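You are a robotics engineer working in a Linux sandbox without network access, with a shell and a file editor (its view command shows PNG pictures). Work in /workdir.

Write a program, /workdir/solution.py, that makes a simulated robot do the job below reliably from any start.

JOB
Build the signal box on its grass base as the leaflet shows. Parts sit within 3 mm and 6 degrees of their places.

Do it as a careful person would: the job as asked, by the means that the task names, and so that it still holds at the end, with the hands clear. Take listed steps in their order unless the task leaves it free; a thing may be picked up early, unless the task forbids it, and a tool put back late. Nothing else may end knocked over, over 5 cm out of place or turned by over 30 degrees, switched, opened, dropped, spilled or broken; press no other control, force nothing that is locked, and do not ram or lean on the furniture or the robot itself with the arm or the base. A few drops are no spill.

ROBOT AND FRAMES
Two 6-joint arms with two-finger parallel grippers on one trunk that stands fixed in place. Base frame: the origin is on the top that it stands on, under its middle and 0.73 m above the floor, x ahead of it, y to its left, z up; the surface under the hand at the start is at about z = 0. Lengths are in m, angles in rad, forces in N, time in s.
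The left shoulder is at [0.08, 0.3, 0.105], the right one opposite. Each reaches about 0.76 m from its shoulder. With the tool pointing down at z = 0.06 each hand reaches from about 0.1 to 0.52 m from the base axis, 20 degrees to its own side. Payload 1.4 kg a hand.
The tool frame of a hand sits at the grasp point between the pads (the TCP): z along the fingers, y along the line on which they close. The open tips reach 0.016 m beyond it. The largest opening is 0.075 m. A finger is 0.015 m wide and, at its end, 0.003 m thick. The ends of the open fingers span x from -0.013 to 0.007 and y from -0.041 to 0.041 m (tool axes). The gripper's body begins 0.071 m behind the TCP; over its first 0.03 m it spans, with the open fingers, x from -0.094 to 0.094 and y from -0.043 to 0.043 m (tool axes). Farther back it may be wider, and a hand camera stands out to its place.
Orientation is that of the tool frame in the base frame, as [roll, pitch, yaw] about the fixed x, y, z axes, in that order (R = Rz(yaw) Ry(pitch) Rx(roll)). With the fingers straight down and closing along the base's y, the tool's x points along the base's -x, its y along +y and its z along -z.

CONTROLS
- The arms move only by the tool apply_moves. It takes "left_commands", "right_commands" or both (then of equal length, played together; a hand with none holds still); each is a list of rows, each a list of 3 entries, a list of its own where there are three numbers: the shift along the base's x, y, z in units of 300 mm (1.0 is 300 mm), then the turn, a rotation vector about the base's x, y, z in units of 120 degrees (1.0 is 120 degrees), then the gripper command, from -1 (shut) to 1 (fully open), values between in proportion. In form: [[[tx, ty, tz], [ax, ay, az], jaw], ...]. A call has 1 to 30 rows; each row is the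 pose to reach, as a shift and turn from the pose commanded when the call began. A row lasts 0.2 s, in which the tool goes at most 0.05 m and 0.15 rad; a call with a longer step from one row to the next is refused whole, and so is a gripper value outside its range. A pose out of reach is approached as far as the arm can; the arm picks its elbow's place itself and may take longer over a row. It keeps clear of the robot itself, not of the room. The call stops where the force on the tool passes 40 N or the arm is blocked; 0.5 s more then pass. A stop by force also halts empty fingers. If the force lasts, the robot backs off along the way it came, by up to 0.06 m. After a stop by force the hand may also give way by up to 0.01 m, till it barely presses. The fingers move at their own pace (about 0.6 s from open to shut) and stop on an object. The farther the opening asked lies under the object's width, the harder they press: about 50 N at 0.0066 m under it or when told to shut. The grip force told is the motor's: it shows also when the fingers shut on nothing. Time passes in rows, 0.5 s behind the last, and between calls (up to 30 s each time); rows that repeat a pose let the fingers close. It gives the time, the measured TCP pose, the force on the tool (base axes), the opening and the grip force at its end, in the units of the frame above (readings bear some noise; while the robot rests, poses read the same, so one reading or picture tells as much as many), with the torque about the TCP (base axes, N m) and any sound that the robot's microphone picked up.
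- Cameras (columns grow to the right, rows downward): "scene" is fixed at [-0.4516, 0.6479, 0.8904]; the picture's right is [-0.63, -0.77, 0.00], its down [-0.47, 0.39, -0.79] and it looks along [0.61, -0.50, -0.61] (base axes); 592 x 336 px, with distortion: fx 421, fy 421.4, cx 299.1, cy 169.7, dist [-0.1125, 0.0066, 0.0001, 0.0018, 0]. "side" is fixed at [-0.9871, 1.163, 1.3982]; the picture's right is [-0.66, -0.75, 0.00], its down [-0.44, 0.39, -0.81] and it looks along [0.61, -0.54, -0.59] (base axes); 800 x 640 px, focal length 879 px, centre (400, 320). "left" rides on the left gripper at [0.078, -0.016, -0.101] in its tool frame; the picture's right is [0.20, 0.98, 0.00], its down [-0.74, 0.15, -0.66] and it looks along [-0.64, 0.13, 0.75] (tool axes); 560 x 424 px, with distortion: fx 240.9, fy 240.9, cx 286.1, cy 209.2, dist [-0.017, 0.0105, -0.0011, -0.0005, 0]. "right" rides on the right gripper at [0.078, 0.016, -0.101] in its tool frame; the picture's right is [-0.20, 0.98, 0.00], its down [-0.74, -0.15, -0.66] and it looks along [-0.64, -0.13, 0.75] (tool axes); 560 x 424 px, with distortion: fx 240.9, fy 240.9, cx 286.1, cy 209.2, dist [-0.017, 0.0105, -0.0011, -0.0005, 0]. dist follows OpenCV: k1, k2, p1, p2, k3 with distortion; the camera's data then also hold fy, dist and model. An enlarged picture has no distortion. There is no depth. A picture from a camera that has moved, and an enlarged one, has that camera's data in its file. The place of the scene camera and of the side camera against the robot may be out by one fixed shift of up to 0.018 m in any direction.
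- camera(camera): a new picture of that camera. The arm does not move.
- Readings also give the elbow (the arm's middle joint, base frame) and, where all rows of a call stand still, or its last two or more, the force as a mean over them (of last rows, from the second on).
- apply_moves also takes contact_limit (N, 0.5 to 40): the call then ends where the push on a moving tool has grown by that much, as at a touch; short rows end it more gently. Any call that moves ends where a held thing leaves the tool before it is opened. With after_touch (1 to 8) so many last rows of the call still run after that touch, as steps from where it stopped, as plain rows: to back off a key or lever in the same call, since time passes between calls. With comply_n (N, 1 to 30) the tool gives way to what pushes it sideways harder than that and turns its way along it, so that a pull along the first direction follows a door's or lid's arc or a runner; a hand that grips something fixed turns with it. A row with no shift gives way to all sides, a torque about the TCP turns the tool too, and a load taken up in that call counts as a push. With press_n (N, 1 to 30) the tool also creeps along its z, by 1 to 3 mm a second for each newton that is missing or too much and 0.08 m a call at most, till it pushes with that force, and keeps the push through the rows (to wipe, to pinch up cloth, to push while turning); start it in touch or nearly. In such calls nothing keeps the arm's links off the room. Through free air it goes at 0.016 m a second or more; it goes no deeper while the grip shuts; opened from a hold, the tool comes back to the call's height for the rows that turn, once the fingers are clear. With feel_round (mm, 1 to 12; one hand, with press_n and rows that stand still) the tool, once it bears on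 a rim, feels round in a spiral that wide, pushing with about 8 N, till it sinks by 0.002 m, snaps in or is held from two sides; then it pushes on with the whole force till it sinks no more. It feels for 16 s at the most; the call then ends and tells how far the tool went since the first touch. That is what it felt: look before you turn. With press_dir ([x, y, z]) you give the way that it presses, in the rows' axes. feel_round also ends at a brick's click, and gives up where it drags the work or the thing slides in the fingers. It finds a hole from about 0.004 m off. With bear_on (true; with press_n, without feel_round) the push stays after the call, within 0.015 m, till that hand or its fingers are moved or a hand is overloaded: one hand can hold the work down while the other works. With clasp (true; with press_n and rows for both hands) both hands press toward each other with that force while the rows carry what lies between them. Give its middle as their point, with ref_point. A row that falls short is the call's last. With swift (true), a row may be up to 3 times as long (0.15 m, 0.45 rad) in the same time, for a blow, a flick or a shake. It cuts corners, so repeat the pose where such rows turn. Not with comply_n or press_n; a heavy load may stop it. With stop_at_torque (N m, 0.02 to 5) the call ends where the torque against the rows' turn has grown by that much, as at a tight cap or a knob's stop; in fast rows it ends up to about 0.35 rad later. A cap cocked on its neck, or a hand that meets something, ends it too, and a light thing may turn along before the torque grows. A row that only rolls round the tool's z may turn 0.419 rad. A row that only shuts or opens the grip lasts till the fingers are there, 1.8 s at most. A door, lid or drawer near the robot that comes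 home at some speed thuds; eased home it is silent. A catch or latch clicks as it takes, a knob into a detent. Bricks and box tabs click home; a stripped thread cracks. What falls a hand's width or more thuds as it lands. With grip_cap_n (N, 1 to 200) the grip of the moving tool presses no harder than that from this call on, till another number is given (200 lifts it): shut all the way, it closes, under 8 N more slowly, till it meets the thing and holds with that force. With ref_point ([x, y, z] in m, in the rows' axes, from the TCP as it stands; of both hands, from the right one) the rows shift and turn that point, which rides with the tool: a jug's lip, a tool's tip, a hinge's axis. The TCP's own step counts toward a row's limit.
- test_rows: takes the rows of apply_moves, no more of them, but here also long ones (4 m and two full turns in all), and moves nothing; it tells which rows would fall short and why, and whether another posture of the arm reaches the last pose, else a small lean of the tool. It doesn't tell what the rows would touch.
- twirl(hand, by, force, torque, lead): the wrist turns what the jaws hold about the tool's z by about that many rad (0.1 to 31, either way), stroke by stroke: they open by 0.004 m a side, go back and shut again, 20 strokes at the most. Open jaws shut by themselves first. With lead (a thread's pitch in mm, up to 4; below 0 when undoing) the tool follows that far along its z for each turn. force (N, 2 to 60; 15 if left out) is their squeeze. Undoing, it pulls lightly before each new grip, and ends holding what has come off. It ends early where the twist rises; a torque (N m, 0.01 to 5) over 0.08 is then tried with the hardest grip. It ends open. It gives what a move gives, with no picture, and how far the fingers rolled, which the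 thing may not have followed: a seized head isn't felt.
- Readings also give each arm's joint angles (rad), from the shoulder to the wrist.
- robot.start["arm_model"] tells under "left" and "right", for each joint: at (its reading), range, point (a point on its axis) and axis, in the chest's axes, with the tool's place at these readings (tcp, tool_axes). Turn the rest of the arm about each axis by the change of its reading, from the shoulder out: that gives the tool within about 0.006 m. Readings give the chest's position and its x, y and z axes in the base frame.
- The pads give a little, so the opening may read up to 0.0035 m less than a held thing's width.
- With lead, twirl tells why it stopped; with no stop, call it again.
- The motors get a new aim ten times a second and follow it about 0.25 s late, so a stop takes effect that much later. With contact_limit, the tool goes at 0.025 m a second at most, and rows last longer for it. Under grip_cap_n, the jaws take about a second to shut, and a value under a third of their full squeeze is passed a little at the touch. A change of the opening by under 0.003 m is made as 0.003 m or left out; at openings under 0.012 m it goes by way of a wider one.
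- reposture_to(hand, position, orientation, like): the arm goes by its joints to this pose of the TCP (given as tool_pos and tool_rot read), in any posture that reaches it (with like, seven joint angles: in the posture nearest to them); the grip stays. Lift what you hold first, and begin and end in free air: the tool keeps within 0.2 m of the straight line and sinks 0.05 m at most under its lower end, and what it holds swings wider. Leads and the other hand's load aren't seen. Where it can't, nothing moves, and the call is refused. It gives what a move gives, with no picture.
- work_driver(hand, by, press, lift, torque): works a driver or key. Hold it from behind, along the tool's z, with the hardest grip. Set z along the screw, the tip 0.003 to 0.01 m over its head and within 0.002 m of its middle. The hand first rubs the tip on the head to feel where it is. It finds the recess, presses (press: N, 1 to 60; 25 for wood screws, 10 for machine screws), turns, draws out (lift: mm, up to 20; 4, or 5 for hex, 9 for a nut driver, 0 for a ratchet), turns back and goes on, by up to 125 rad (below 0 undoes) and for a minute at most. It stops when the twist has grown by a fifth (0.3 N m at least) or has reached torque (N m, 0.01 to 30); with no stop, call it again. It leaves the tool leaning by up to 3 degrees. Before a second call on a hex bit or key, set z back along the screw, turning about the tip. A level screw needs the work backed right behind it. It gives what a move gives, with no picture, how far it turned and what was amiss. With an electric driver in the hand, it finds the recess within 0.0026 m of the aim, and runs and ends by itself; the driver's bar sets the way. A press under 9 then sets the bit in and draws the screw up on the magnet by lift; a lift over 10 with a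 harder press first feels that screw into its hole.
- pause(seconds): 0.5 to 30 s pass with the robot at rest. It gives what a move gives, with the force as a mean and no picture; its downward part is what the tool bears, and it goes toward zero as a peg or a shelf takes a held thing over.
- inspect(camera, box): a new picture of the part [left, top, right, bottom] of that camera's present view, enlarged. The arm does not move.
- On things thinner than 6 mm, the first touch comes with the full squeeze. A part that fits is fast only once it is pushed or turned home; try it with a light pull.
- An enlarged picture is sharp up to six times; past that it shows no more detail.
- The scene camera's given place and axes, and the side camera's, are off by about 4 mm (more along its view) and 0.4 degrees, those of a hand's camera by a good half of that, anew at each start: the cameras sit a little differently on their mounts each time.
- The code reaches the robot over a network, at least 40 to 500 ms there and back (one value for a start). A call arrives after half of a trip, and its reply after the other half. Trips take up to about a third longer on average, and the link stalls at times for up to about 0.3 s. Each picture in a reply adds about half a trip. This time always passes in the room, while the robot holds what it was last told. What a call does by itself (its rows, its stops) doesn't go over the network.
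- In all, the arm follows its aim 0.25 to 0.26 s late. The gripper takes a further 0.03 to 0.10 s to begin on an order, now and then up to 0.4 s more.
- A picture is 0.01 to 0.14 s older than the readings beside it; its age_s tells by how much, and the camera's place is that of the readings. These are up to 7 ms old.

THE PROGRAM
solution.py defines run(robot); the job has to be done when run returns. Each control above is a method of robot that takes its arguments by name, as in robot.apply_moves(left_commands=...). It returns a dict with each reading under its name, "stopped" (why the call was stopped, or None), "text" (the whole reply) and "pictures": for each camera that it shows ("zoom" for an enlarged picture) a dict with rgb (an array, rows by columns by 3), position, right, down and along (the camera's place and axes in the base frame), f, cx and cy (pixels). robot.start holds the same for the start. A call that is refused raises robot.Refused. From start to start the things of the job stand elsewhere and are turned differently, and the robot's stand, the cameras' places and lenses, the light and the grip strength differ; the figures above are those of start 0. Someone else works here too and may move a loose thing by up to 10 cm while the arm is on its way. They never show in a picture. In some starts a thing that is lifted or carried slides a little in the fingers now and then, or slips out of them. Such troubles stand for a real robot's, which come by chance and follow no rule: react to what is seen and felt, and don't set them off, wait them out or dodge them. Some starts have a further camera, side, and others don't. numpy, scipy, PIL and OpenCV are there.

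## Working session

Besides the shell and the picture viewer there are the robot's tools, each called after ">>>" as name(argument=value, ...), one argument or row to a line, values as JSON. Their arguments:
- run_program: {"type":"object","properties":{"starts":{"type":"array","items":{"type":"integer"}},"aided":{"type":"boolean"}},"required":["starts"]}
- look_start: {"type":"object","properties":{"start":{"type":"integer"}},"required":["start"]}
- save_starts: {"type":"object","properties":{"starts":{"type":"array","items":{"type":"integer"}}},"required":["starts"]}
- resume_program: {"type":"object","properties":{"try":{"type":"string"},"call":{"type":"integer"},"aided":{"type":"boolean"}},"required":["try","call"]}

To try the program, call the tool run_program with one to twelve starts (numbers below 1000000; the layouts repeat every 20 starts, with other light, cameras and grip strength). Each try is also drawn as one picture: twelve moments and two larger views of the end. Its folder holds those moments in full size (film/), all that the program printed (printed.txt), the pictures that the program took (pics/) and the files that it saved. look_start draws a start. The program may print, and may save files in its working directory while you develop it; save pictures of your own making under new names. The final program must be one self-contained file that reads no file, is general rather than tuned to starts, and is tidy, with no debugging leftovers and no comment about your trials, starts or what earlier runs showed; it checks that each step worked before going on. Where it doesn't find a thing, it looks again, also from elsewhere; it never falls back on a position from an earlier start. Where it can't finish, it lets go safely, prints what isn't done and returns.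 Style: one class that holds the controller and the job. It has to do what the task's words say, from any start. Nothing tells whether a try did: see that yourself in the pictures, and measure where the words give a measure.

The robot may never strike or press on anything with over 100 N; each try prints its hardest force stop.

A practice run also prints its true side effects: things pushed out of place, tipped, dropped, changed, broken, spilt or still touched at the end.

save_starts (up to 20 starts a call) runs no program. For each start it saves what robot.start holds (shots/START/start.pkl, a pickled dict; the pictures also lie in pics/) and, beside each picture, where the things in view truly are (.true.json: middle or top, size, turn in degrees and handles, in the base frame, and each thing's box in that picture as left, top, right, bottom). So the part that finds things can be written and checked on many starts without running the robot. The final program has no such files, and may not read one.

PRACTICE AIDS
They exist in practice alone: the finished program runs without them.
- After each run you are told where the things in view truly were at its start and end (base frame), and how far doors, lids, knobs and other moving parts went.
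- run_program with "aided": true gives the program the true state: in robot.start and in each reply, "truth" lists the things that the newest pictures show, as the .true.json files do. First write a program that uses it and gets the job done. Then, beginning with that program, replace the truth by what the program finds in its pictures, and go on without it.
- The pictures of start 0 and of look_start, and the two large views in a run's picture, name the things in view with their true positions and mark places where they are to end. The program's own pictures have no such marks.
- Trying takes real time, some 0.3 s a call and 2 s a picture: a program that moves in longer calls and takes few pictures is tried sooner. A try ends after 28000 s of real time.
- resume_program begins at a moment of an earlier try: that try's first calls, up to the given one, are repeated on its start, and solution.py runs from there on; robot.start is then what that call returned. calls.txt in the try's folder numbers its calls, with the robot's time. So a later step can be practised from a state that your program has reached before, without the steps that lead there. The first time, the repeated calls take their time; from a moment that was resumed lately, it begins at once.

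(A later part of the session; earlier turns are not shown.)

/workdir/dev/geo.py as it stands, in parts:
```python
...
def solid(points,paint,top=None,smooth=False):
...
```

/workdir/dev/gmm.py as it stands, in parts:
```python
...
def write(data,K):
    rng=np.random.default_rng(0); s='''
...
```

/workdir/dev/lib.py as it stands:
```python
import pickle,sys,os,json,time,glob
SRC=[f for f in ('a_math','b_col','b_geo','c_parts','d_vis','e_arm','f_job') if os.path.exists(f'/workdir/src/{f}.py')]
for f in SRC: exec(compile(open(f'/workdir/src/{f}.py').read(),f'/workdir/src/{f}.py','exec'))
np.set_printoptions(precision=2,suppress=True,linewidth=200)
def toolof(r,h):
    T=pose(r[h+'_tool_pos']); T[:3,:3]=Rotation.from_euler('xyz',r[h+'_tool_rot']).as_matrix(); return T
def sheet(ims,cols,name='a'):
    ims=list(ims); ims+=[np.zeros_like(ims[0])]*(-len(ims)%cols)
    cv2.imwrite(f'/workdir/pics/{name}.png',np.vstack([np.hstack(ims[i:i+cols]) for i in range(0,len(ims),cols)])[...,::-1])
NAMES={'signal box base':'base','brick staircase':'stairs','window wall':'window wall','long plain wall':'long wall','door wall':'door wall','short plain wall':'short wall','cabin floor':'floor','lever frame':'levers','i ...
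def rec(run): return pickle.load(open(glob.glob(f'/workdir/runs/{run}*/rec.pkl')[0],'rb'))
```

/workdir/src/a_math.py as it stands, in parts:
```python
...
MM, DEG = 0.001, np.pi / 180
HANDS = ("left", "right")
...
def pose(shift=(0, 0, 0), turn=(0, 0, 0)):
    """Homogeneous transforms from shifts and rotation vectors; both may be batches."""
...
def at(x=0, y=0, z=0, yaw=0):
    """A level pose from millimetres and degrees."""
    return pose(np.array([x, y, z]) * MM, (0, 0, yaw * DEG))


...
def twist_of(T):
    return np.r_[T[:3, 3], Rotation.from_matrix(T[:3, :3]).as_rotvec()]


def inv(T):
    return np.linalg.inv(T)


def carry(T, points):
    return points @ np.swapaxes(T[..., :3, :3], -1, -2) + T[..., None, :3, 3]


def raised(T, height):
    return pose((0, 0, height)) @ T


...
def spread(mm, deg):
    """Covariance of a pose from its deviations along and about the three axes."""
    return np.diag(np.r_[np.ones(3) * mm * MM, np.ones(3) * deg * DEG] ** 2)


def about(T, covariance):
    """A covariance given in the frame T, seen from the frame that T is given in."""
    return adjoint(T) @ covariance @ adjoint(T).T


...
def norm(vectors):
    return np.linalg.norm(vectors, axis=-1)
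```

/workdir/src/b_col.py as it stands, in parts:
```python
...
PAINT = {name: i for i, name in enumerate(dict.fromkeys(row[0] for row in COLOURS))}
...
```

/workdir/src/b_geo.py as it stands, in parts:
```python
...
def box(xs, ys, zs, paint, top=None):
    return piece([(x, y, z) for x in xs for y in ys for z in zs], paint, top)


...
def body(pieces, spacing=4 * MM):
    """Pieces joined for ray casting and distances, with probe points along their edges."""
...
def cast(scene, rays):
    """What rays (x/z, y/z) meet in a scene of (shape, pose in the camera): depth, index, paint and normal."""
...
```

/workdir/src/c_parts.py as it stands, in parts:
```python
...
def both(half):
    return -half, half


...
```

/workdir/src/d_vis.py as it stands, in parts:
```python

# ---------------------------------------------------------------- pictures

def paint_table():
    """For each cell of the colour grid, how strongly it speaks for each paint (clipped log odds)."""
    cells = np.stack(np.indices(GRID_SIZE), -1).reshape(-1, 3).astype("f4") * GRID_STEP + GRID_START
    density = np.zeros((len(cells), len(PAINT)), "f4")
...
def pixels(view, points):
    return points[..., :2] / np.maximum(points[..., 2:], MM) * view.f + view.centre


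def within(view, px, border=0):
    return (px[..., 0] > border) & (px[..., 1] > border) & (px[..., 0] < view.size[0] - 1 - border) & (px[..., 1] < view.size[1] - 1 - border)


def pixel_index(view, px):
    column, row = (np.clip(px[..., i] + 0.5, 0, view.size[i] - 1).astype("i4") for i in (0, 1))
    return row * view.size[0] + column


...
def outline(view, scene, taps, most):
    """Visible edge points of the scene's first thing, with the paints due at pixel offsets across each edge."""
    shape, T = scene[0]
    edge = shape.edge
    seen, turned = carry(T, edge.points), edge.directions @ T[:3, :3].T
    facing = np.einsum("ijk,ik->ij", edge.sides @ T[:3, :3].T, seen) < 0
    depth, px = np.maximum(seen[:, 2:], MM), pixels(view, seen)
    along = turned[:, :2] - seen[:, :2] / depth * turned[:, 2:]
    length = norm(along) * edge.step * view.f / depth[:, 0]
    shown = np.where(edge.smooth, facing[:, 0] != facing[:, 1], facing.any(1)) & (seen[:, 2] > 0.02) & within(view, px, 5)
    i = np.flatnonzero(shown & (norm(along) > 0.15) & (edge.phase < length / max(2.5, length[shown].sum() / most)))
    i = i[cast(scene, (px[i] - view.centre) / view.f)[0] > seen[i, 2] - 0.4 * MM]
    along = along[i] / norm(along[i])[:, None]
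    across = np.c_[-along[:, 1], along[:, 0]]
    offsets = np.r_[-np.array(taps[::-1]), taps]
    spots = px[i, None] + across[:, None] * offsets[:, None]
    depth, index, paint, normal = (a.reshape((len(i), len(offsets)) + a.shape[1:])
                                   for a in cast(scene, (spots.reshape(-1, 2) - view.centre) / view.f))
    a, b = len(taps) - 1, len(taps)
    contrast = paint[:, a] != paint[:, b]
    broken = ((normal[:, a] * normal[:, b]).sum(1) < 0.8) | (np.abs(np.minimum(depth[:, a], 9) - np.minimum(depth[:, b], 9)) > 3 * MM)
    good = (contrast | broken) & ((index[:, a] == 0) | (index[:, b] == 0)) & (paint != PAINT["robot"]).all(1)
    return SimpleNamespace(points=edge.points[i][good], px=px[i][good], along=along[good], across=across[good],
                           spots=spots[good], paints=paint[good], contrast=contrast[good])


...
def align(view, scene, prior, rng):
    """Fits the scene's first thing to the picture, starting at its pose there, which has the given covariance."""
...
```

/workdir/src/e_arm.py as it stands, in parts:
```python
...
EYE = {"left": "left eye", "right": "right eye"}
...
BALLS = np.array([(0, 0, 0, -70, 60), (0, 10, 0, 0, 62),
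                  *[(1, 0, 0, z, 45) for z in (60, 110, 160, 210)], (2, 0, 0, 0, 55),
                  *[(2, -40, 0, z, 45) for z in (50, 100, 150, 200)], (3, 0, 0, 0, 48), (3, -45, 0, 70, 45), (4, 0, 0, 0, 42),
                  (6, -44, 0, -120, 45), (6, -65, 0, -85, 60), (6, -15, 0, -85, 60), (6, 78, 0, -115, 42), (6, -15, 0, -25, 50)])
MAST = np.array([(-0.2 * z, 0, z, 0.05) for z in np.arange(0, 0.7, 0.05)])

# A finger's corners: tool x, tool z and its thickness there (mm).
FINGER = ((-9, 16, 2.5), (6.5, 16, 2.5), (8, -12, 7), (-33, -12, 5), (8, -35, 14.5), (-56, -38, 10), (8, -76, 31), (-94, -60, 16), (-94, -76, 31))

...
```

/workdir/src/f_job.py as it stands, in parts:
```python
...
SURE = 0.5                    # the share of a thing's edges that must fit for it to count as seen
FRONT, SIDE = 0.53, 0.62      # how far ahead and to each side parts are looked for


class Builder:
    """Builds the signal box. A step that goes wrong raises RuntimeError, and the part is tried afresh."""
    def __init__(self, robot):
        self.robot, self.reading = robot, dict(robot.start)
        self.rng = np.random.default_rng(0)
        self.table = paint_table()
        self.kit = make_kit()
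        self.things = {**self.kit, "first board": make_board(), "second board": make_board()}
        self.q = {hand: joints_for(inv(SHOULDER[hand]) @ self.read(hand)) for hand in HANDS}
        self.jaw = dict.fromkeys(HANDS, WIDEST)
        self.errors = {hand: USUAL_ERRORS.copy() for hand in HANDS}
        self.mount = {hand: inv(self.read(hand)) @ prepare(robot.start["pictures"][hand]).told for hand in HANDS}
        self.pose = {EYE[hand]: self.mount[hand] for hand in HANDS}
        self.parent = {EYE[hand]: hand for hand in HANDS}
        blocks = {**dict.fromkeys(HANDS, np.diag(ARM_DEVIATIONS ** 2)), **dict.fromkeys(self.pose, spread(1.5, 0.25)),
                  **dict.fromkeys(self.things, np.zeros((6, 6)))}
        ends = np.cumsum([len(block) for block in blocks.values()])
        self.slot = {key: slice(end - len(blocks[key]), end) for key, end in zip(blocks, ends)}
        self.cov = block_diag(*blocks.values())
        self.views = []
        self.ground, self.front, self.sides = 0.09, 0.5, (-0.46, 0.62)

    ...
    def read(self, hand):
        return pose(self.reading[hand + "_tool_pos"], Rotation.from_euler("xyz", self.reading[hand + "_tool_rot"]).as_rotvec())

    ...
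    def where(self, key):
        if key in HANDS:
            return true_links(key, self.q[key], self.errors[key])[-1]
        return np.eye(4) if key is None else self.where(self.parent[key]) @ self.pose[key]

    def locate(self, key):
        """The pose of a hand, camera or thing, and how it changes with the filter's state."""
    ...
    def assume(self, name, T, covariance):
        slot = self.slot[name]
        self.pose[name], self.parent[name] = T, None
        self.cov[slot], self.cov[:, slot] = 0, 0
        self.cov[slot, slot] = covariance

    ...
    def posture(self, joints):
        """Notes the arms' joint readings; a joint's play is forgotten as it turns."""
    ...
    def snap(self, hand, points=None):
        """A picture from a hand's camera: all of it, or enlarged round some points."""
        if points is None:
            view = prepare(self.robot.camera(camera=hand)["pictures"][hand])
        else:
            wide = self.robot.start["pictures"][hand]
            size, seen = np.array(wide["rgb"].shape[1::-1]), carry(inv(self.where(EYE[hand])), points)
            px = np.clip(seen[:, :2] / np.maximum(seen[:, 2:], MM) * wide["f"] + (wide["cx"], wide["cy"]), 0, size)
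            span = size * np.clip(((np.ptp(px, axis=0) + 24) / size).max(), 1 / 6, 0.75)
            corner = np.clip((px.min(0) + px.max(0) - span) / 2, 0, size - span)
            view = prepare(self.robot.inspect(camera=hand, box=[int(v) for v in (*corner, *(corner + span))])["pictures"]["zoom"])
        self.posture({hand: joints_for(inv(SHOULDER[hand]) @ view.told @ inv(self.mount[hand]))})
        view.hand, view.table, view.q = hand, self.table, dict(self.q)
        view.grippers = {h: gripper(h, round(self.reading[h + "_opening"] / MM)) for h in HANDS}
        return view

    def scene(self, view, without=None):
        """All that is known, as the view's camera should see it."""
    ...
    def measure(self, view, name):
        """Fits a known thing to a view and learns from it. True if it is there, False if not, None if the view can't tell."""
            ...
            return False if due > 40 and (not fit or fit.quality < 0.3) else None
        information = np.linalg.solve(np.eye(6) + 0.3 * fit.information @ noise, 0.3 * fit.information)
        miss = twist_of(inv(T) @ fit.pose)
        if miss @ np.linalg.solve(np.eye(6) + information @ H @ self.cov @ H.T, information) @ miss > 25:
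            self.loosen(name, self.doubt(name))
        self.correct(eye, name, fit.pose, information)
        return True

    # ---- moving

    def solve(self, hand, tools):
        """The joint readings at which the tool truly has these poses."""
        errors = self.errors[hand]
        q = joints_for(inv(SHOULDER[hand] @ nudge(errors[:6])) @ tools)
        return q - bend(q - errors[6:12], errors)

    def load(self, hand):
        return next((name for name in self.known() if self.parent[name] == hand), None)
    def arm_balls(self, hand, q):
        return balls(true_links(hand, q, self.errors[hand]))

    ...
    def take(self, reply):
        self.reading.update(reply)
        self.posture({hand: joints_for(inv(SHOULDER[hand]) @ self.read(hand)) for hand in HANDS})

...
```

View /workdir/pics/a.png

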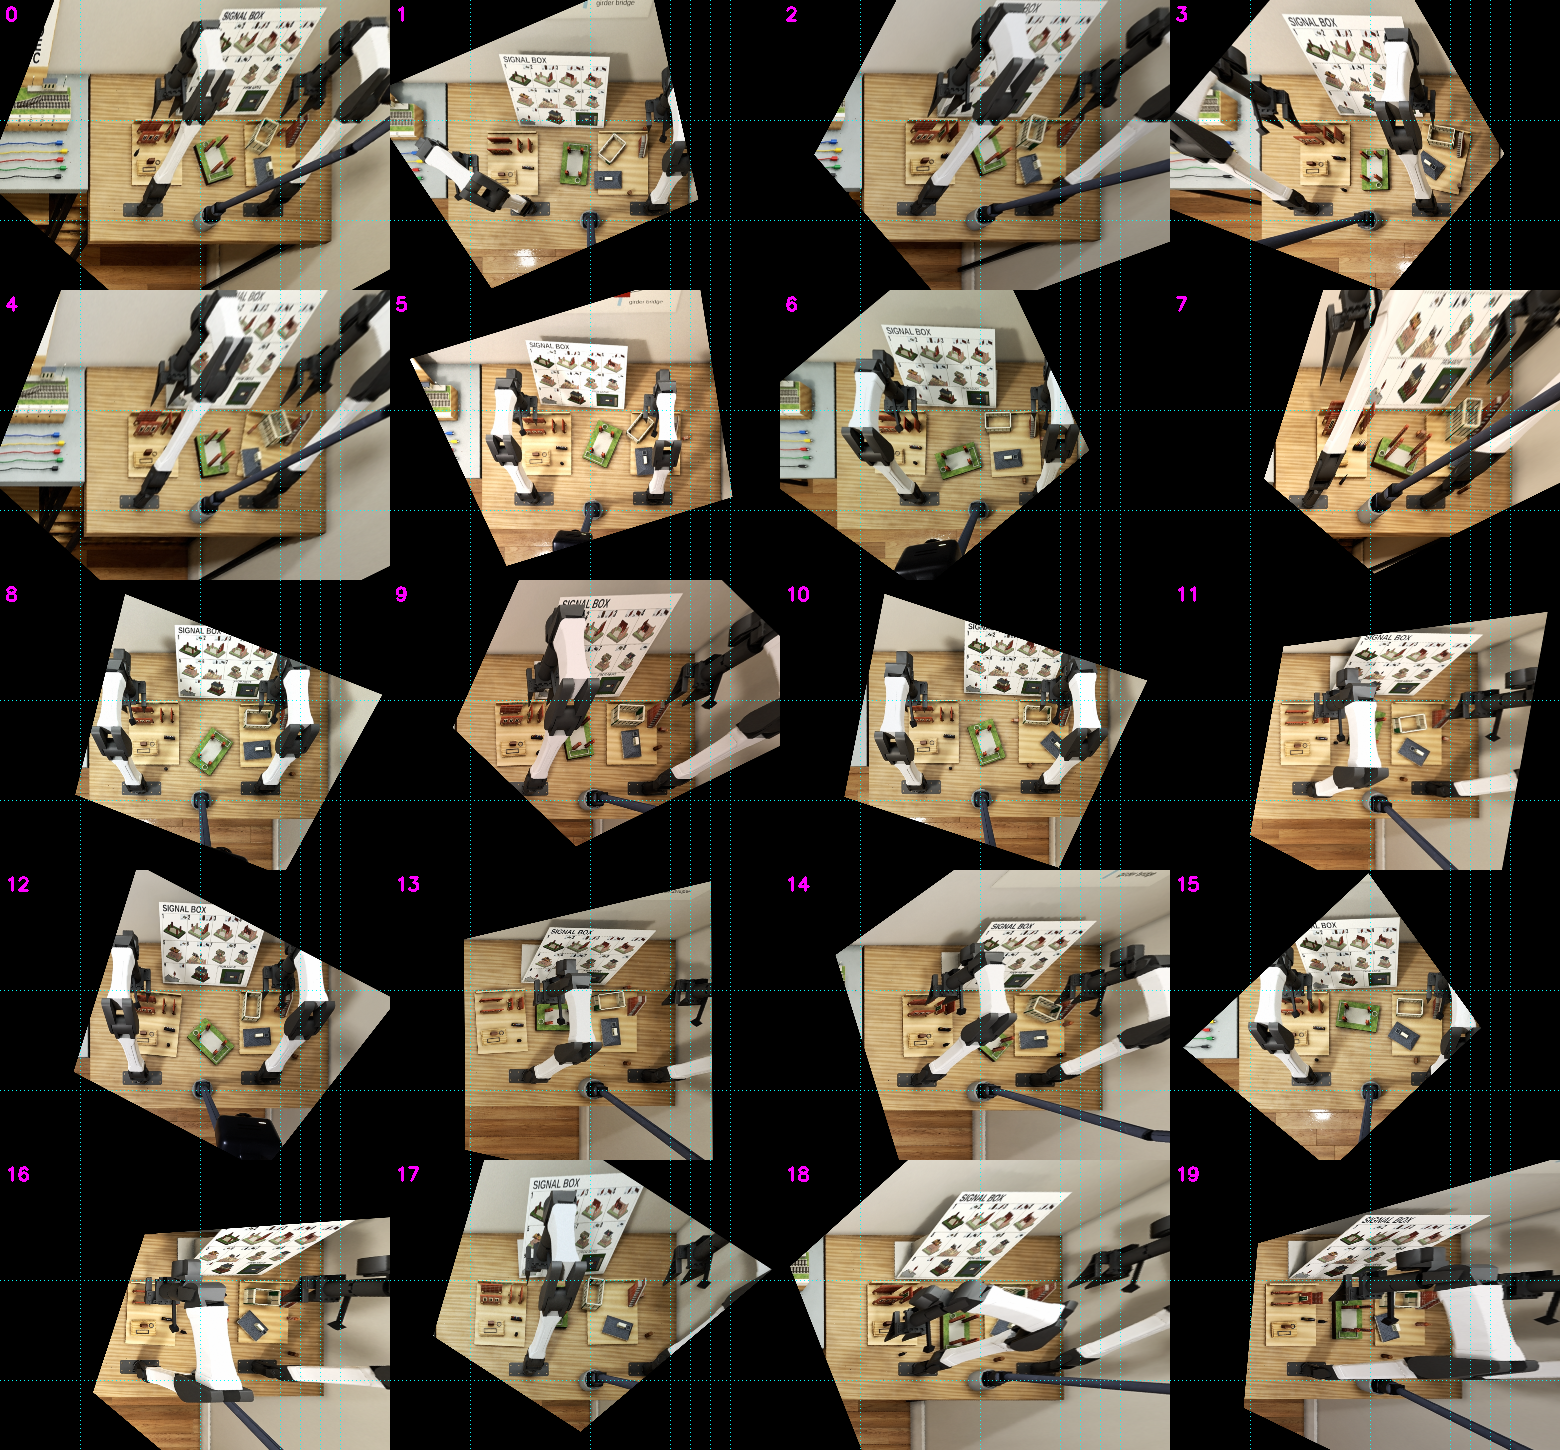

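```bash
cd /workdir; cat >> src/d_vis.py <<'EOF'


def covered(view, scene):
    """The pixels that the scene's things hide, a little enlarged."""
    grid = np.stack(np.meshgrid(*(np.arange(0.5, size, 2) for size in view.size)), -1)
    hit = (cast(scene, (grid.reshape(-1, 2) - view.centre) / view.f)[1] >= 0).reshape(grid.shape[:2]).astype("u1")
    return cv2.dilate(cv2.resize(hit, view.size.tolist(), interpolation=cv2.INTER_NEAREST), np.ones((3, 3))).ravel() > 0


def support(view, px, paints):
    """How much more the free pixels speak for these paints than for the bare table or board."""
    index = pixel_index(view, px)
    cells, table = view.cells.ravel()[index] * len(PAINT), view.table.ravel()
    bare = np.maximum(table[cells + PAINT["wood"]], table[cells + PAINT["board"]])
    return (table[cells + paints] - 0.5 * bare) * (view.free[index] & within(view, px))


def guesses(thing, rest, views, rng):
    """Scores and poses at which a thing that rests on a given side agrees best with the views' colours."""
    rest = raised(rest, -carry(rest, thing.solid.probes)[:, 2].min())
    normals = thing.skin.normals @ rest[:3, :3].T
    used = np.flatnonzero((normals[:, 2] > -0.5) & (thing.skin.paints != PAINT["board"]))
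    area = thing.skin.area * len(used) / len(used[:140])
    used = used[:140]
    points, normals, paints = carry(rest, thing.skin.points[used]), normals[used], thing.skin.paints[used]

    def poses_of(spots):
        return pose(spots[..., :3], spots[..., 3:] * (0, 0, 1))

    def score(spots):
        total, poses = 0, poses_of(spots)
        for view in views:
            T = (inv(view.camera) @ poses).astype("f4")
            seen = carry(T, points.astype("f4"))
            facing = -np.einsum("nik,nik->ni", normals.astype("f4") @ T[:, :3, :3].transpose(0, 2, 1), seen)
            square = np.einsum("nik,nik->ni", seen, seen)
            total += (np.maximum(facing, 0) / square * support(view, pixels(view, seen), paints)).sum(1)
        return total * area - 1e3 * ((spots[:, 0] > FRONT) | (spots[:, 0] < 0) | (np.abs(spots[:, 1]) > SIDE))

    seeds = []
    for view in views:
        px, sample = rng.uniform(0, view.size, (40000, 2)), rng.integers(len(used), size=40000)
        hot = support(view, px, paints[sample]) > 1.8
        rays = np.c_[(px[hot] - view.centre) / view.f, np.ones(hot.sum())] @ view.camera[:3, :3].T
        level, yaw = rng.choice((0, 8 * MM), hot.sum()), rng.uniform(-np.pi, np.pi, hot.sum())
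        local = carry(pose(np.outer(level, (0, 0, 1)), np.outer(yaw, (0, 0, 1))), points[sample[hot], None])[:, 0]
        hits = view.camera[:3, 3] + rays * ((local[:, 2] - view.camera[2, 3]) / np.minimum(rays[:, 2], -1e-3))[:, None]
        seeds.append(np.c_[(hits - local)[:, :2], level, yaw])
    seeds = rng.permutation(np.concatenate(seeds))
    seeds = seeds[(seeds[:, 0] > 0) & (seeds[:, 0] < FRONT) & (np.abs(seeds[:, 1]) < SIDE)][:2500]
    if not len(seeds):
        return []
    size = norm(thing.half)
    spots = seeds[distinct(poses_of(seeds), score(seeds), thing, 0.7 * size)[:20]]
    for step in np.geomspace(0.25 * size + 2 * MM, MM, 7):
        steps = rng.normal(size=(len(spots), 24, 4)) * (step, step, min(step, 3 * MM), 1.5 * step / size)
        steps[:, :2] = (0, 0, 0, 0), (0, 0, 0, np.pi)
        tried = np.clip(spots[:, None] + steps, (-1, -1, 0, -99), (1, 1, 0.018, 99))
        scores = score(tried.reshape(-1, 4)).reshape(len(spots), -1)
        spots = tried[np.arange(len(spots)), scores.argmax(1)]
    return list(zip(scores.max(1), poses_of(spots) @ rest))


def distinct(poses, scores, thing, apart):
    """The indices of the best poses, leaving out each that lies near a better one."""
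    corners, left, kept = carry(poses, thing.box), np.argsort(-scores), []
    while len(left) and len(kept) < 30:
        kept.append(left[0])
        alike = carry(poses[left[0]] @ thing.turns, thing.box)
        left = left[norm(corners[left, None] - alike).mean(2).min(1) > apart]
    return kept
EOF
python3 - <<'EOF'
s=open('/workdir/src/f_job.py').read()
s=s.replace("FRONT, SIDE = 0.53, 0.62      # how far ahead and to each side parts are looked for\n","")
s=s.replace("self.ground, self.front, self.sides = 0.09, 0.5, (-0.46, 0.62)","self.ground, self.front, self.sides = 0.09, 0.5, (-0.38, 0.65)")
s=s.replace('''    # ---- moving
''','''    def likeness(self, name, T, views):
        """The share of a thing's edges that fit a guess at its pose, in the views that show it best."""
        thing, trials = self.things[name], []
        for view in views:
            scene = [(thing, inv(view.camera) @ T)] + [(shape, inv(view.camera) @ P) for shape, P in view.around]
            trials.append((outline(view, scene, [1.3, 3], 2000).contrast.sum(), view, scene))
        fits = []
        for due, view, scene in sorted(trials, key=lambda trial: -trial[0])[:4]:
            if due >= 12:
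                fit = align(view, scene, about(pose(thing.middle), spread(2, 2)) + about(inv(scene[0][1]), view.doubt), self.rng)
                fits.append(fit.quality if fit else 0)
        return np.mean(fits) if fits else 0

    def recall(self, view):
        """Notes, from all that has been learnt since, where a kept view was taken and what stood round it."""
        self.posture(view.q)
        view.camera, J = self.locate(EYE[view.hand])
        view.doubt = J @ self.cov @ J.T * ("base" not in self.pose)
        view.around = [(shape, view.camera @ T) for shape, T in self.scene(view)]

    def search(self, name, views):
        """Looks for a thing anywhere in the views, resting on any side."""
        thing = self.things[name]
        for view in views:
            self.recall(view)
        found = [guess for rest in thing.rests for guess in guesses(thing, rest, views, self.rng)]
        if not found:
            return False
        scores, poses = map(np.array, zip(*found))
        best = distinct(poses, scores, thing, 0.3 * norm(thing.half))[:4]
        self.finalists = [(scores[i], poses[i], self.likeness(name, poses[i], views)) for i in best]
        return self.finalists

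    # ---- moving
''')
open('/workdir/src/f_job.py','w').write(s)
s=open('/workdir/src/d_vis.py').read()
s=s.replace('''# ---------------------------------------------------------------- pictures
''','''# ---------------------------------------------------------------- pictures

FRONT, SIDE = 0.53, 0.62      # how far ahead and to each side things are looked for

''')
open('/workdir/src/d_vis.py','w').write(s)
s=open('/workdir/src/e_arm.py').read()
s=s.replace("""(2, 0, 0, 0, 55),
                  *[(2, -40, 0, z, 45) for z in (50, 100, 150, 200)]""","""(2, -20, 0, 0, 68),
                  *[(2, -40, 0, z, 45) for z in (50, 100, 150, 200)]""")
open('/workdir/src/e_arm.py','w').write(s)
EOF
cat >> dev/lib.py <<'EOF'
def true_of(t):
    """middle, yaw, tilt -> pose (upright things only are exact)"""
    T=pose(turn=(0,0,t['yaw']*DEG))@pose(turn=(0,t['tilt']*DEG,0)); T[:3,3]=np.array(t['centre'])-T[:3,2]*t['size'][2]/2
    return T@at(yaw=90) if 'board' in t['name'] else T
def truths(R):
    tr={}
    for r in [R['start']]+[r for n,k,r in R['log']]:
        for t in r.get('truth',[]):
            if t['name'] in NAMES: tr[NAMES[t['name']]]=t
    return tr
def err(thing,T,t):
    """middle error mm, yaw error deg, tilt error"""
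    d=(T[:3,3]+T[:3,2]*t['size'][2]/2-t['centre'])*1000; tilt=np.degrees(np.arccos(np.clip(T[2,2],-1,1)))
    if t['tilt']>30: return np.r_[d,0,tilt-t['tilt']]
    p=360/len(thing.turns); yaw=np.degrees(np.arctan2(T[1,0],T[0,0]))-t['yaw']-90*('board' in t['name'])
    return np.r_[d,0 if thing.round else (yaw+p/2)%p-p/2,tilt-t['tilt']]
class Stub:
    def __init__(s,start): s.start=start
    def camera(s,camera): return s.reply
def replay(run):
    R=rec(run); st=Stub(R['start']); b=Builder(st)
    for n,k,r in R['log']:
        if n=='apply_moves': b.take(r)
        if n=='camera': st.reply=r; b.views.append(b.snap(k['camera']))
    return b,truths(R)
RUNS='010_start21 010_start26 011_start20 011_start23 011_start25 011_start29 011_start32 011_start33 011_start35'.split()
EOF
cd dev; cat > t16.py <<'EOF'
from lib import *
for run in RUNS[:int(sys.argv[1])]:
    b,tr=replay(run); print(run); t0=time.time()
    for v in b.views: b.recall(v); v.free=~covered(v,b.scene(v))
    grass=lambda v:-((v.table[v.cells.ravel(),PAINT['grass']]>1)&v.free).sum()
    b.views.sort(key=grass)
    for name in ['base','roof','cabin','floor','window wall','long wall','stairs','door wall','short wall','levers','chimney','butt','stove']:
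        t=time.time(); F=b.search(name,b.views[:1] if name=='base' else b.views); th=b.things[name]
        s=' '.join('%s%.1f/%.2f'%('*' if (abs(e:=err(th,T,tr[name]))<(30 if name=='base' else 8)).all() else '',sc*1000,q) for sc,T,q in F)
        sc,T,q=max(F,key=lambda f:f[2]+.5*f[0]/F[0][0])
        b.assume(name,T,about(pose(th.middle,twist_of(inv(T))[3:]),spread((30,30,.5),(.1,.1,10)) if name=='base' else spread(3,(.5,.5,3))))
        ms=''
        for v in b.views:
            b.posture(v.q); ms+={True:'+',False:'-',None:'.'}[b.measure(v,name)]
        for v in b.views:
            b.posture(v.q); v.free&=~covered(v,[(th,inv(b.where(EYE[v.hand]))@b.where(name))])
        print('  %-12s'%name,s,ms,err(th,b.where(name),tr[name]).round(1),'%.1fs'%(time.time()-t))
EOF
OMP_NUM_THREADS=1 python3 t16.py 3 2>&1 | tail -50
```

```text
010_start21
  base         150.0/0.70 68.5/0.20 68.5/0.25 63.4/0.11 ++++++........ [  1.8  -0.4  -0.1 179.4   0. ] 0.8s
  roof         180.4/0.92 *151.6/0.96 113.5/0.81 65.7/0.08 +++++.....+... [  0.2  -3.7   1.5 179.9   0.1] 1.5s
  cabin        128.1/0.11 125.8/0.12 121.1/0.11 116.8/0.07 .----.---+.... [140.3 324.3  22.  129.2  90. ] 3.9s
  floor        2.2/0.11 2.0/0.07 1.8/0.12 1.6/0.06 ....-....-.... [-169.3  -79.1   -8.5 -167.1    0. ] 1.3s
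  window wall  56.6/0.47 *50.0/0.75 14.8/0.10 12.8/0.19 ..+.+.++++.... [ 1.8  1.   1.6 -0.1  0.2] 2.0s
  long wall    *89.3/0.77 39.2/0.15 36.2/0.31 36.0/0.18 ..+...++++.... [ 2.9  0.   0.2 -0.2  0.2] 1.8s
  stairs       *100.0/0.93 53.2/0.49 40.7/0.24 34.9/0.17 ++.+.+....++++ [ 1.3 -6.  -0.9 -0.4  0.2] 3.4s
  door wall    *39.7/0.74 35.3/0.49 24.4/0.36 17.3/0.14 ..+...++++.... [ 2.5 -0.7  0.4 -0.2  0.1] 1.8s
  short wall   *59.2/0.86 13.2/0.27 10.9/0.27 9.7/0.24 ..+.+.++++.... [ 2.4 -0.9  0.1 -0.6  0.1] 1.6s
  levers       17.0/0.22 14.8/0.08 14.7/0.21 13.2/0.09 -..---........ [ 238.9 -299.9    2.     0.5   90. ] 1.8s
  chimney      4.2/0.17 3.4/0.26 3.2/0.50 3.2/0.16 ...+.......+++ [  1.   -6.   -0.9 -23.6   0. ] 1.4s
  butt         6.7/0.46 *3.9/0.75 *3.4/0.77 3.2/0.51 .++........... [ 0.1 -2.3  2.4  0.   0. ] 2.0s
  stove        8.6/0.18 8.3/0.16 7.7/0.06 7.6/0.09 .............. [  -7.2 -724.1    6.1    0.    90. ] 2.4s
010_start26
  base         *126.6/0.93 86.1/0.93 73.2/0.09 72.3/0.09 ++++++........ [ 2.1  2.7  5.7 -0.3  0. ] 0.8s
  roof         *389.5/0.95 378.7/0.94 38.7/0.01 37.4/0.49 ++++++...+.++. [2.5 0.6 6.9 0.4 0.1] 1.5s
  cabin        96.3/0.08 94.5/0.10 91.0/0.02 89.0/0.02 --.--.-...-..+ [119.7 362.2  17.6 174.8  90. ] 3.7s
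  floor        4.6/0.05 4.5/0.01 3.6/0.01 3.3/0.07 ...........-.. [-191.5 -801.2   -1.2  129.6    0. ] 1.3s
  window wall  45.7/0.33 41.5/0.77 25.7/0.19 23.4/0.14 ...+.+.+..+..+ [ 8.5 -1.5  3.9 -0.5  0.2] 2.1s
  long wall    88.0/0.59 71.8/0.46 55.6/0.33 53.8/0.29 ...+..++..+..+ [13.6 -3.3  0.5 -0.2  0.1] 1.9s
  stairs       *92.6/0.95 54.7/0.03 51.4/0.02 50.4/0.01 .++..+..++.++. [ 1.3 -6.4  5.4 -0.6  0.1] 3.4s
  door wall    29.0/0.46 25.8/0.69 11.0/0.22 6.1/0.16 ...+..++..+..+ [ 8.4 -4.   4.3 -1.3  0. ] 1.9s
  short wall   49.2/0.73 13.3/0.26 2.1/0.01 2.0/0.01 ...+++++..+..+ [ 7.4 -4.   5.4 -1.   0.2] 1.6s
  levers       7.9/0.11 7.9/0.06 7.7/0.12 7.7/0.05 ....-..-...... [-236.5  -36.2   -4.6   83.2   90. ] 1.8s
  chimney      *10.7/0.71 *3.0/0.58 1.7/0.03 1.7/0.07 .....+..++.++. [-0.9 -5.8  5.8  0.  -0. ] 1.4s
  butt         4.7/0.45 *2.9/0.75 *2.6/0.77 2.0/0.56 +...........+. [-0.1 -2.   4.8  0.   0. ] 1.8s
  stove        8.9/0.43 *6.2/0.83 4.8/0.40 4.7/0.00 ...++.+......+ [ 6.8 -1.7  5.7  0.   0. ] 2.4s
011_start20
  base         146.5/0.74 *136.0/0.90 86.4/0.74 57.8/0.51 ++++++........ [-1.2 -2.6  2.8 -0.5  0.1] 0.9s
  roof         241.5/0.93 203.5/0.95 153.2/0.21 25.4/0.08 ..+++.++.+.... [ -2.5  -3.1   4.6 179.6   0.1] 1.5s
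  cabin        103.8/0.16 95.4/0.12 84.8/0.12 *66.9/0.77 ..++++++++.... [-2.4 -4.1  3.  -0.3  0.3] 3.5s
  floor        4.9/0.00 3.8/0.02 3.5/0.00 3.3/0.05 ......-....... [-191.6 -632.8    7.   139.7    0. ] 1.6s
  window wall  69.8/0.39 *51.2/0.81 34.7/0.13 31.6/0.14 +++..+....++++ [ 3.5 -1.9  1.1 -0.5  0.2] 2.3s
  long wall    *141.0/0.84 116.3/0.55 84.0/0.19 75.3/0.23 +++..+....++++ [ 5.  -2.5  0.1 -0.4  0.3] 2.2s
  stairs       *131.3/0.93 85.4/0.21 81.3/0.21 68.8/0.30 ..++++++++.... [-2.6 -5.8  2.8 -0.1  0.1] 3.7s
  door wall    *55.7/0.83 26.3/0.24 23.3/0.45 15.9/0.19 .++..+....++++ [ 4.2 -2.8  1.  -0.3  0.1] 2.0s
  short wall   *47.5/0.83 15.3/0.13 12.9/0.09 12.7/0.11 +++..+......+. [ 3.9 -3.   1.2 -0.7  0.1] 1.6s
  levers       7.8/0.08 7.8/0.09 7.7/0.08 7.7/0.04 -............- [-239.3  152.3   -7.2   84.6   90. ] 1.8s
  chimney      7.8/0.58 6.4/0.54 1.9/0.00 1.6/0.08 ...+..++.+.... [ -3.   -5.1   3.  -40.    0. ] 1.5s
  butt         *10.2/0.77 6.1/0.43 6.1/0.58 4.9/0.60 ..++..++.+.... [-3.8 -5.   4.   0.   0. ] 2.3s
  stove        8.6/0.42 *8.5/0.83 7.3/0.55 4.9/0.43 ++........++++ [ 4.5 -1.3  1.9  0.   0. ] 2.5s
```

```bash
cd /workdir; python3 - <<'EOF'
s=open('/workdir/src/d_vis.py').read()
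s=s.replace("return (table[cells + paints] - 0.5 * bare) *","return (table[cells + paints] - np.maximum(bare, -1)) *")
open('/workdir/src/d_vis.py','w').write(s)
s=open('/workdir/dev/t16.py').read()
s=s.replace("        b.assume(","        if name=='base': T[2,3]=0\n        b.assume(")
open('/workdir/dev/t16.py','w').write(s)
EOF
cd dev; OMP_NUM_THREADS=1 python3 t16.py 3 2>&1 | tail -50
```

```text
010_start21
  base         141.9/0.69 *121.9/0.94 82.1/0.31 71.5/0.29 ++++++........ [ 2.3 -0.4 -0.1 -0.6  0. ] 0.9s
  roof         183.2/0.92 133.2/0.93 61.2/0.12 20.3/0.13 +++++.....+... [  1.3  -4.6   1.  179.9   0.1] 1.5s
  cabin        155.7/0.11 144.5/0.09 142.0/0.07 138.8/0.08 .----.---..... [153.6 363.   14.1 -56.1  90. ] 4.2s
  floor        3.4/0.04 2.6/0.10 2.1/0.07 1.7/0.20 --.---.....-.. [ 295.1 -424.3    5.9    0.8    0. ] 1.9s
  window wall  45.3/0.40 3.7/0.05 2.9/0.01 2.4/0.07 ..+...--.+.... [58.4 -2.8  0.2 -0.9  0.1] 2.3s
  long wall    47.5/0.87 28.0/0.19 24.5/0.53 22.9/0.14 ..+.+.++++.... [-48.6  -0.9   0.7  -0.4   0.2] 2.0s
  stairs       96.3/0.93 42.4/0.45 36.3/0.08 35.0/0.23 ++.+.+....++++ [ 1.2 -7.4 -1.  -0.6  0.2] 3.8s
  door wall    *31.4/0.72 29.1/0.49 12.3/0.16 4.1/0.16 ..+...++++.... [ 4.3 -2.5  0.2 -0.9  0.1] 2.1s
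  short wall   *53.5/0.87 10.7/0.19 10.5/0.14 10.3/0.17 ..+.+.++++.... [ 4.  -2.5 -0.2 -0.8  0.1] 1.8s
  levers       10.1/0.03 8.7/0.07 8.3/0.04 8.2/0.18 ............-- [-182.8 -677.8  -12.    -0.2   90. ] 2.0s
  chimney      7.8/0.14 7.3/0.19 6.5/0.18 5.6/0.22 .............. [ 58.8 426.5   6.   -9.3  90. ] 1.6s
  butt         4.9/0.44 *4.2/0.74 3.3/0.61 3.2/0.48 .++........... [ 0.4 -2.2  2.4  0.   0. ] 2.1s
  stove        6.1/0.54 *5.8/0.84 4.8/0.23 4.7/0.24 ....+.+..+.... [1.8 1.  1.1 0.  0. ] 2.3s
010_start26
  base         *151.8/0.92 93.1/0.93 77.2/0.34 55.3/0.07 ++++++........ [ 2.9  2.7 -0.1 -0.2  0. ] 0.9s
  roof         *393.0/0.96 37.6/0.01 36.6/0.00 35.3/0.04 ++++++...+.++. [ 3.6 -0.3  1.4  0.4  0.2] 1.4s
  cabin        119.0/0.10 118.1/0.13 112.1/0.09 110.9/0.01 --.--.-...-... [102.5 300.8  25.4   1.   90. ] 3.9s
  floor        4.9/0.03 4.8/0.02 4.4/0.02 4.4/0.01 ...........-.. [-192.1 -780.9    9.5  121.4    0. ] 1.3s
  window wall  *37.6/0.77 37.2/0.39 13.2/0.18 10.1/0.17 ...+.+.+..+..+ [ 6.1  3.9 -1.6 -0.   0.1] 2.3s
  long wall    79.0/0.57 47.1/0.33 44.4/0.23 41.2/0.24 ...+..++..+..+ [10.2  1.5 -3.6  0.6  0.1] 2.0s
  stairs       *87.6/0.95 65.3/0.03 60.5/0.02 60.2/0.01 .++..+..++.++. [ 4.4 -3.4 -0.3 -0.2  0.1] 3.5s
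  door wall    24.9/0.47 *22.6/0.67 2.4/0.04 2.2/0.01 ...+.-++..+..+ [ 6.7  0.6  0.2 -0.5  0. ] 1.8s
  short wall   *46.6/0.74 10.7/0.25 2.3/0.00 1.8/0.02 ...+++++..+..+ [ 6.4  0.7  0.5 -0.2  0.1] 1.5s
  levers       7.7/0.03 7.7/0.09 7.6/0.07 7.6/0.10 ....-..-...... [-236.2  -38.5   -7.2   80.2   90. ] 1.7s
  chimney      *10.8/0.71 1.5/0.01 1.4/0.06 1.4/0.07 +....+..++.++. [ 2.  -2.7  1.   0.  -0. ] 1.3s
  butt         4.3/0.47 *3.1/0.75 *3.1/0.75 1.7/0.53 +...........+. [ 3.  -0.   0.4  0.   0. ] 2.0s
  stove        9.1/0.39 6.7/0.48 4.5/0.12 4.5/0.09 ...+..+......+ [ 83.7   3.7 -19.3   0.   90. ] 2.6s
011_start20
  base         146.4/0.74 46.5/0.50 32.8/0.08 31.1/0.08 +++++++....... [ -1.   -2.6  -0.1 179.5   0.1] 0.9s
  roof         242.1/0.93 165.7/0.59 25.2/0.25 23.6/0.03 ..+++.++.+.... [ -2.4  -3.7   2.  179.5   0.2] 1.5s
  cabin        116.6/0.16 109.6/0.15 101.3/0.15 100.2/0.22 -.-.-.----.... [151.4 109.7  15.  -65.4  90. ] 3.9s
  floor        4.8/0.00 4.6/0.01 4.3/0.01 4.1/0.01 ......--...... [-192.2 -632.9    1.7  147.4    0. ] 1.5s
  window wall  58.2/0.41 *48.5/0.81 20.5/0.08 17.2/0.19 +++..+....++++ [ 1.8 -2.2 -0.2 -0.3  0.1] 2.3s
  long wall    *128.0/0.84 65.2/0.26 58.8/0.14 56.1/0.22 +++..+....++++ [ 3.4 -2.8 -1.7 -0.2  0.3] 2.1s
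  stairs       *116.5/0.93 79.0/0.31 67.3/0.22 47.1/0.36 ..++++++++.... [-2.3 -6.6  0.   0.1  0.1] 3.6s
  door wall    *49.2/0.83 17.7/0.45 5.5/0.24 2.1/0.14 .++..+....++++ [ 2.8 -3.6 -0.8 -0.2  0.1] 1.9s
  short wall   *43.0/0.82 6.6/0.20 2.6/0.12 2.1/0.01 +++..+......+. [ 2.2 -3.8 -0.7 -0.5  0.1] 1.6s
  levers       7.7/0.12 7.6/0.13 7.6/0.06 7.5/0.15 -............- [-244.3  121.6  -16.    86.5   90. ] 1.8s
  chimney      6.5/0.58 4.5/0.57 1.5/0.00 0.8/0.04 ...+..++...... [-2.4 -6.7 -0.5 42.3  0. ] 1.4s
  butt         *9.2/0.79 4.9/0.51 1.8/0.03 1.8/0.10 ..++..++.+.... [-3.5 -6.8  1.3  0.   0. ] 2.2s
  stove        *8.4/0.81 7.8/0.42 5.2/0.44 4.5/0.15 ++........++.+ [ 2.7 -2.8  0.3  0.   0. ] 2.3s
```

```bash
cd /workdir; python3 - <<'EOF'
s=open('/workdir/src/d_vis.py').read()
a=s.index("def covered("); b=s.index("def guesses(")
s=s[:a]+'''def mask_of(view, test):
    """The pixels whose rays pass a test, a little enlarged."""
    grid = np.stack(np.meshgrid(*(np.arange(1, size, 3) for size in view.size)), -1)
    hit = test((grid.reshape(-1, 2) - view.centre) / view.f).reshape(grid.shape[:2]).astype("f4")
    return cv2.resize(hit, view.size.tolist()).ravel() > 0.1


def covered(view, scene):
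    return mask_of(view, lambda rays: cast(scene, rays)[1] >= 0)


def behind_balls(view, middles, radii):
    def test(rays):
        along = np.c_[rays, np.ones(len(rays))] @ middles.T / np.sqrt(1 + (rays ** 2).sum(1, keepdims=True))
        return ((along > 0) & ((middles ** 2).sum(1) - along ** 2 < radii ** 2)).any(1)
    return mask_of(view, test)


def off_table(view):
    def test(rays):
        rays = np.c_[rays, np.ones(len(rays))] @ view.camera[:3, :3].T
        x, y, _ = (view.camera[:3, 3] + rays * (view.camera[2, 3] / np.maximum(-rays[:, 2:], 1e-3))).T
        return (x > FRONT + 0.02) | (x < 0) | (np.abs(y) > SIDE)
    return mask_of(view, test)


def support(view, px, paints):
    """How much more the free pixels speak for these paints than for the bare table or board."""
    index = pixel_index(view, px)
    cells, table = view.cells.ravel()[index] * len(PAINT), view.table.ravel()
    bare = np.maximum(table[cells + PAINT["wood"]], np.where(paints == PAINT["board"], -1, table[cells + PAINT["board"]]))
    return (table[cells + paints] - np.maximum(bare, -1)) * (view.free[index] & within(view, px))


'''+s[b:]
s=s.replace('''    used = np.flatnonzero((normals[:, 2] > -0.5) & (thing.skin.paints != PAINT["board"]))
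''','''    used = np.flatnonzero((normals[:, 2] > -0.5) & ((thing.skin.paints != PAINT["board"]) | (thing.place is None)))
''')
s=s.replace("hot = support(view, px, paints[sample]) > 1.8","hot = support(view, px, paints[sample]) > 1.5")
s=s.replace('''        steps[:, :2] = (0, 0, 0, 0), (0, 0, 0, np.pi)
''','''        steps[:, :4] = np.outer(np.arange(4), (0, 0, 0, np.pi / 2))
        steps[:, 4:10, :2] = np.c_[np.cos(spots[:, 3]), np.sin(spots[:, 3])][:, None] * rng.normal(size=(len(spots), 6, 1)) * size / 2
''')
s=s.replace("within(view, px, 5)\n","within(view, px, 5)\n    shown &= ~view.arms[pixel_index(view, px)]\n")
open('/workdir/src/d_vis.py','w').write(s)
s=open('/workdir/src/f_job.py').read()
s=s.replace('''        return view

    def scene(''','''        arms = np.concatenate([self.arm_balls(h, self.q[h])[:14 if h != hand else 9] for h in HANDS] + [MAST])
        view.arms = behind_balls(view, carry(inv(self.where(EYE[hand])), arms[:, :3]), arms[:, 3])
        return view

    def scene(''')
s=s.replace('''        fits = []
        for due, view, scene in sorted(trials, key=lambda trial: -trial[0])[:4]:
            if due >= 12:
                fit = align(view, scene, about(pose(thing.middle), spread(2, 2)) + about(inv(scene[0][1]), view.doubt), self.rng)
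                fits.append(fit.quality if fit else 0)
        return np.mean(fits) if fits else 0
''','''        fitting, due = 0, 20
        for count, view, scene in sorted(trials, key=lambda trial: -trial[0])[:most]:
            fit = count >= 12 and align(view, scene, about(pose(thing.middle), spread(2, 2)) + about(inv(scene[0][1]), view.doubt), self.rng)
            weights = np.where(fit.edge.contrast, 1, 0.5) if fit else None
            fitting, due = (fitting + weights @ fit.fits, due + weights.sum()) if fit else (fitting, due + count)
        return fitting / due
''').replace("def likeness(self, name, T, views):","def likeness(self, name, T, views, most):")
s=s.replace('''[:4]
        self.finalists = [(scores[i], poses[i], self.likeness(name, poses[i], views)) for i in best]
''','''[:6]
        self.finalists = [(scores[i], poses[i], self.likeness(name, poses[i], views, 4)) for i in best]
''')
open('/workdir/src/f_job.py','w').write(s)
s=open('/workdir/src/e_arm.py').read()
s=s.replace('''
# A finger's corners''','''FEET = body([box((0, 110), (y - 105, y + 105), (0, 6), "robot") for y in both(300)])

# A finger's corners''')
open('/workdir/src/e_arm.py','w').write(s)
EOF
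cd dev; cat > t16.py <<'EOF'
from lib import *
for run in [RUNS[int(i)] for i in sys.argv[1:]]:
    b,tr=replay(run); print(run); t0=time.time()
    for v in b.views: b.recall(v); v.free=~(covered(v,b.scene(v)+[(FEET,inv(v.camera))])|v.arms|off_table(v))
    grass=lambda v:-((v.table[v.cells.ravel(),PAINT['grass']]>1)&v.free).sum()
    b.views.sort(key=grass)
    for name in ['base','roof','cabin','floor','window wall','long wall','stairs','door wall','short wall','levers','chimney','butt','stove','first board','second board']:
        t=time.time(); F=b.search(name,b.views[:1] if name=='base' else b.views); th=b.things[name]
        if not F: print(name,'none'); continue
        sc,T,q=max(F,key=lambda f:f[2]+.1*f[0]/F[0][0]); tt=tr[name] if name in tr else tr['wboard' if T[1,3]>.1 else 'rboard']
        s=' '.join('%s%.0f/%.2f'%('*' if (abs(e:=err(th,T,tt))<(30 if name=='base' else 10)).all() else '',sc*1000,q) for sc,T,q in F)
        if name=='base' or 'board' in name: T[2,3]=0
        b.assume(name,T,about(pose(th.middle,twist_of(inv(T))[3:]),spread((30,30,.5),(.1,.1,10)) if name=='base' or 'board' in name else spread(3,(.5,.5,3))))
        ms=''
        for v in b.views:
            b.posture(v.q); ms+={True:'+',False:'-',None:'.'}[b.measure(v,name)]
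        for v in b.views:
            b.recall(v)
            if name=='base': v.free=~(covered(v,b.scene(v)+[(FEET,inv(v.camera))])|v.arms|off_table(v))
            v.free&=~covered(v,[(th,inv(v.camera)@b.where(name))])
        print('  %-12s'%name,s,ms,err(th,b.where(name),tt).round(1),'%.1fs'%(time.time()-t))
EOF
OMP_NUM_THREADS=1 python3 t16.py 0 > o1.txt 2>&1 & OMP_NUM_THREADS=1 python3 t16.py 1 2>&1 | tail -50; wait; cat o1.txt | tail -30
```

```text
/workdir/dev/t16.py:10: RuntimeWarning: invalid value encountered in scalar divide
  sc,T,q=max(F,key=lambda f:f[2]+.1*f[0]/F[0][0]); tt=tr[name] if name in tr else tr['wboard' if T[1,3]>.1 else 'rboard']
/workdir/dev/t16.py:10: RuntimeWarning: divide by zero encountered in scalar divide
  sc,T,q=max(F,key=lambda f:f[2]+.1*f[0]/F[0][0]); tt=tr[name] if name in tr else tr['wboard' if T[1,3]>.1 else 'rboard']
010_start26
  base         *137/0.88 89/0.75 78/0.88 46/0.10 16/0.88 16/0.00 ++++++........ [ 3.   2.6 -0.1 -0.3  0. ] 1.3s
  roof         *392/0.93 384/0.86 11/0.00 7/0.00 7/0.00 3/0.00 ++++++..+.++.. [ 4.2 -0.7  1.6  0.3  0.2] 1.8s
  cabin        82/0.01 82/0.02 77/0.03 74/0.03 73/0.02 73/0.03 ---..-.--..-.. [ -55.1 -432.6   -2.9  106.3    0. ] 4.0s
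  floor        0/0.00 0/0.00 0/0.08 0/0.00 0/0.02 -0/0.00 -.-....--..-.. [   54.5 -1044.7    -4.7    86.9     0. ] 1.5s
  window wall  *37/0.75 33/0.40 14/0.33 13/0.06 13/0.05 12/0.15 ...+.++.....++ [ 6.3  3.4 -0.9  0.   0.1] 2.4s
  long wall    71/0.58 *55/0.72 48/0.37 45/0.27 45/0.29 37/0.15 ...+..+.....++ [5.1 0.5 1.7 0.3 0.2] 2.2s
  stairs       *89/0.89 59/0.45 35/0.05 35/0.05 32/0.00 28/0.43 .++..+.++.++.. [ 3.6 -3.6  0.3  0.1  0.1] 3.8s
  door wall    25/0.46 *23/0.66 1/0.11 1/0.26 1/0.00 1/0.12 ...+.-+..+..++ [ 3.9 -0.   1.3 -0.5  0. ] 1.9s
  short wall   *46/0.72 29/0.32 11/0.15 7/0.19 1/0.00 0/0.17 ...++++..+..++ [3.7 0.2 2.4 0.1 0.1] 1.7s
  levers       1/0.18 1/0.45 1/0.20 0/0.24 0/0.11 0/0.26 .....+........ [  98.3 -590.1    0.2  -75.7    0. ] 1.5s
  chimney      *12/0.71 *2/0.50 0/0.00 0/0.00 0/0.04 0/0.00 +....+.++.++.. [ 1.7 -3.1  1.2  0.  -0. ] 1.4s
  butt         5/0.44 *3/0.65 *3/0.57 2/0.41 *1/0.30 *0/0.41 +.........+... [ 1.8 -0.7  0.3  0.  -0. ] 1.6s
  stove        9/0.38 8/0.39 7/0.33 7/0.35 *7/0.75 6/0.43 ...++....+..+. [2.7 0.8 1.2 0.  0. ] 1.8s
  first board  658/0.16 655/0.12 649/0.24 647/0.15 631/0.17 619/0.16 ...-..-..-..-. [-81.8  14.8   0.  -82.    0. ] 2.5s
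  second board 302/0.11 274/0.25 251/0.15 165/0.16 159/0.15 145/0.16 .---..-..+..+. [ -14.9 -281.3   -0.5   90.3    0. ] 2.6s
010_start21
  base         159/0.71 *143/0.85 89/0.85 55/0.15 49/0.71 49/0.10 ++++++........ [ 1.2 -0.7 -0.1 -0.6  0. ] 1.3s
  roof         179/0.84 138/0.92 53/0.41 37/0.02 11/0.04 2/0.01 +++++....+.... [-0.5 -3.3  1.1 -0.4  0.2] 1.9s
  cabin        102/0.14 101/0.12 92/0.10 84/0.07 82/0.13 80/0.10 -.---.--+..-.. [152.8 305.4   7.3 127.9  90. ] 4.8s
  floor        12/0.03 7/0.03 5/0.03 5/0.03 4/0.03 1/0.02 --.---....-... [ 297.8 -419.7    4.9    1.8    0. ] 2.2s
  window wall  43/0.42 *38/0.76 6/0.14 4/0.06 3/0.16 2/0.12 ..+.+.+++..+.. [ 5.4  0.2  1.5 -0.5  0.2] 2.5s
  long wall    *77/0.78 25/0.39 22/0.17 22/0.15 22/0.17 19/0.17 ..+...+++..+.. [ 6.5 -0.8  0.4 -0.5  0.2] 2.2s
  stairs       *93/0.87 35/0.39 29/0.33 24/0.15 22/0.07 21/0.13 ++.+.+...++.++ [ 0.4 -6.7 -0.8 -0.8  0.2] 4.1s
  door wall    *34/0.72 29/0.48 19/0.35 3/0.15 3/0.14 2/0.10 ..+...+++..+.. [ 5.8 -1.6  0.4 -0.5  0. ] 2.4s
  short wall   *51/0.82 5/0.09 4/0.18 4/0.11 4/0.20 3/0.12 ..+.+.+++..+.. [ 5.1 -1.7  0.1 -0.5  0.1] 1.9s
  levers       1/0.10 0/0.04 0/0.07 0/0.00 0/0.04 0/0.00 -.--..-....-.. [ 249.7 -144.2    6.8  -69.7    0. ] 2.1s
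  chimney      3/0.55 2/0.21 2/0.05 2/0.13 2/0.17 1/0.10 ...+.+....+.++ [ 0.7 -8.1 -1.4 12.9  0. ] 1.7s
  butt         6/0.45 *4/0.68 *3/0.72 3/0.47 3/0.49 3/0.49 +.+........... [-1.1 -4.8 -1.6  0.   0. ] 1.9s
  stove        6/0.49 5/0.52 5/0.45 5/0.48 4/0.47 2/0.26 .......+...... [162.2 -40.7  -9.2   0.   90. ] 1.8s
  first board  335/0.13 309/0.18 218/0.38 166/0.22 162/0.19 157/0.21 -.++++...++.++ [ 0.8 -5.  -0.1 -0.7  0. ] 2.0s
second board none
```

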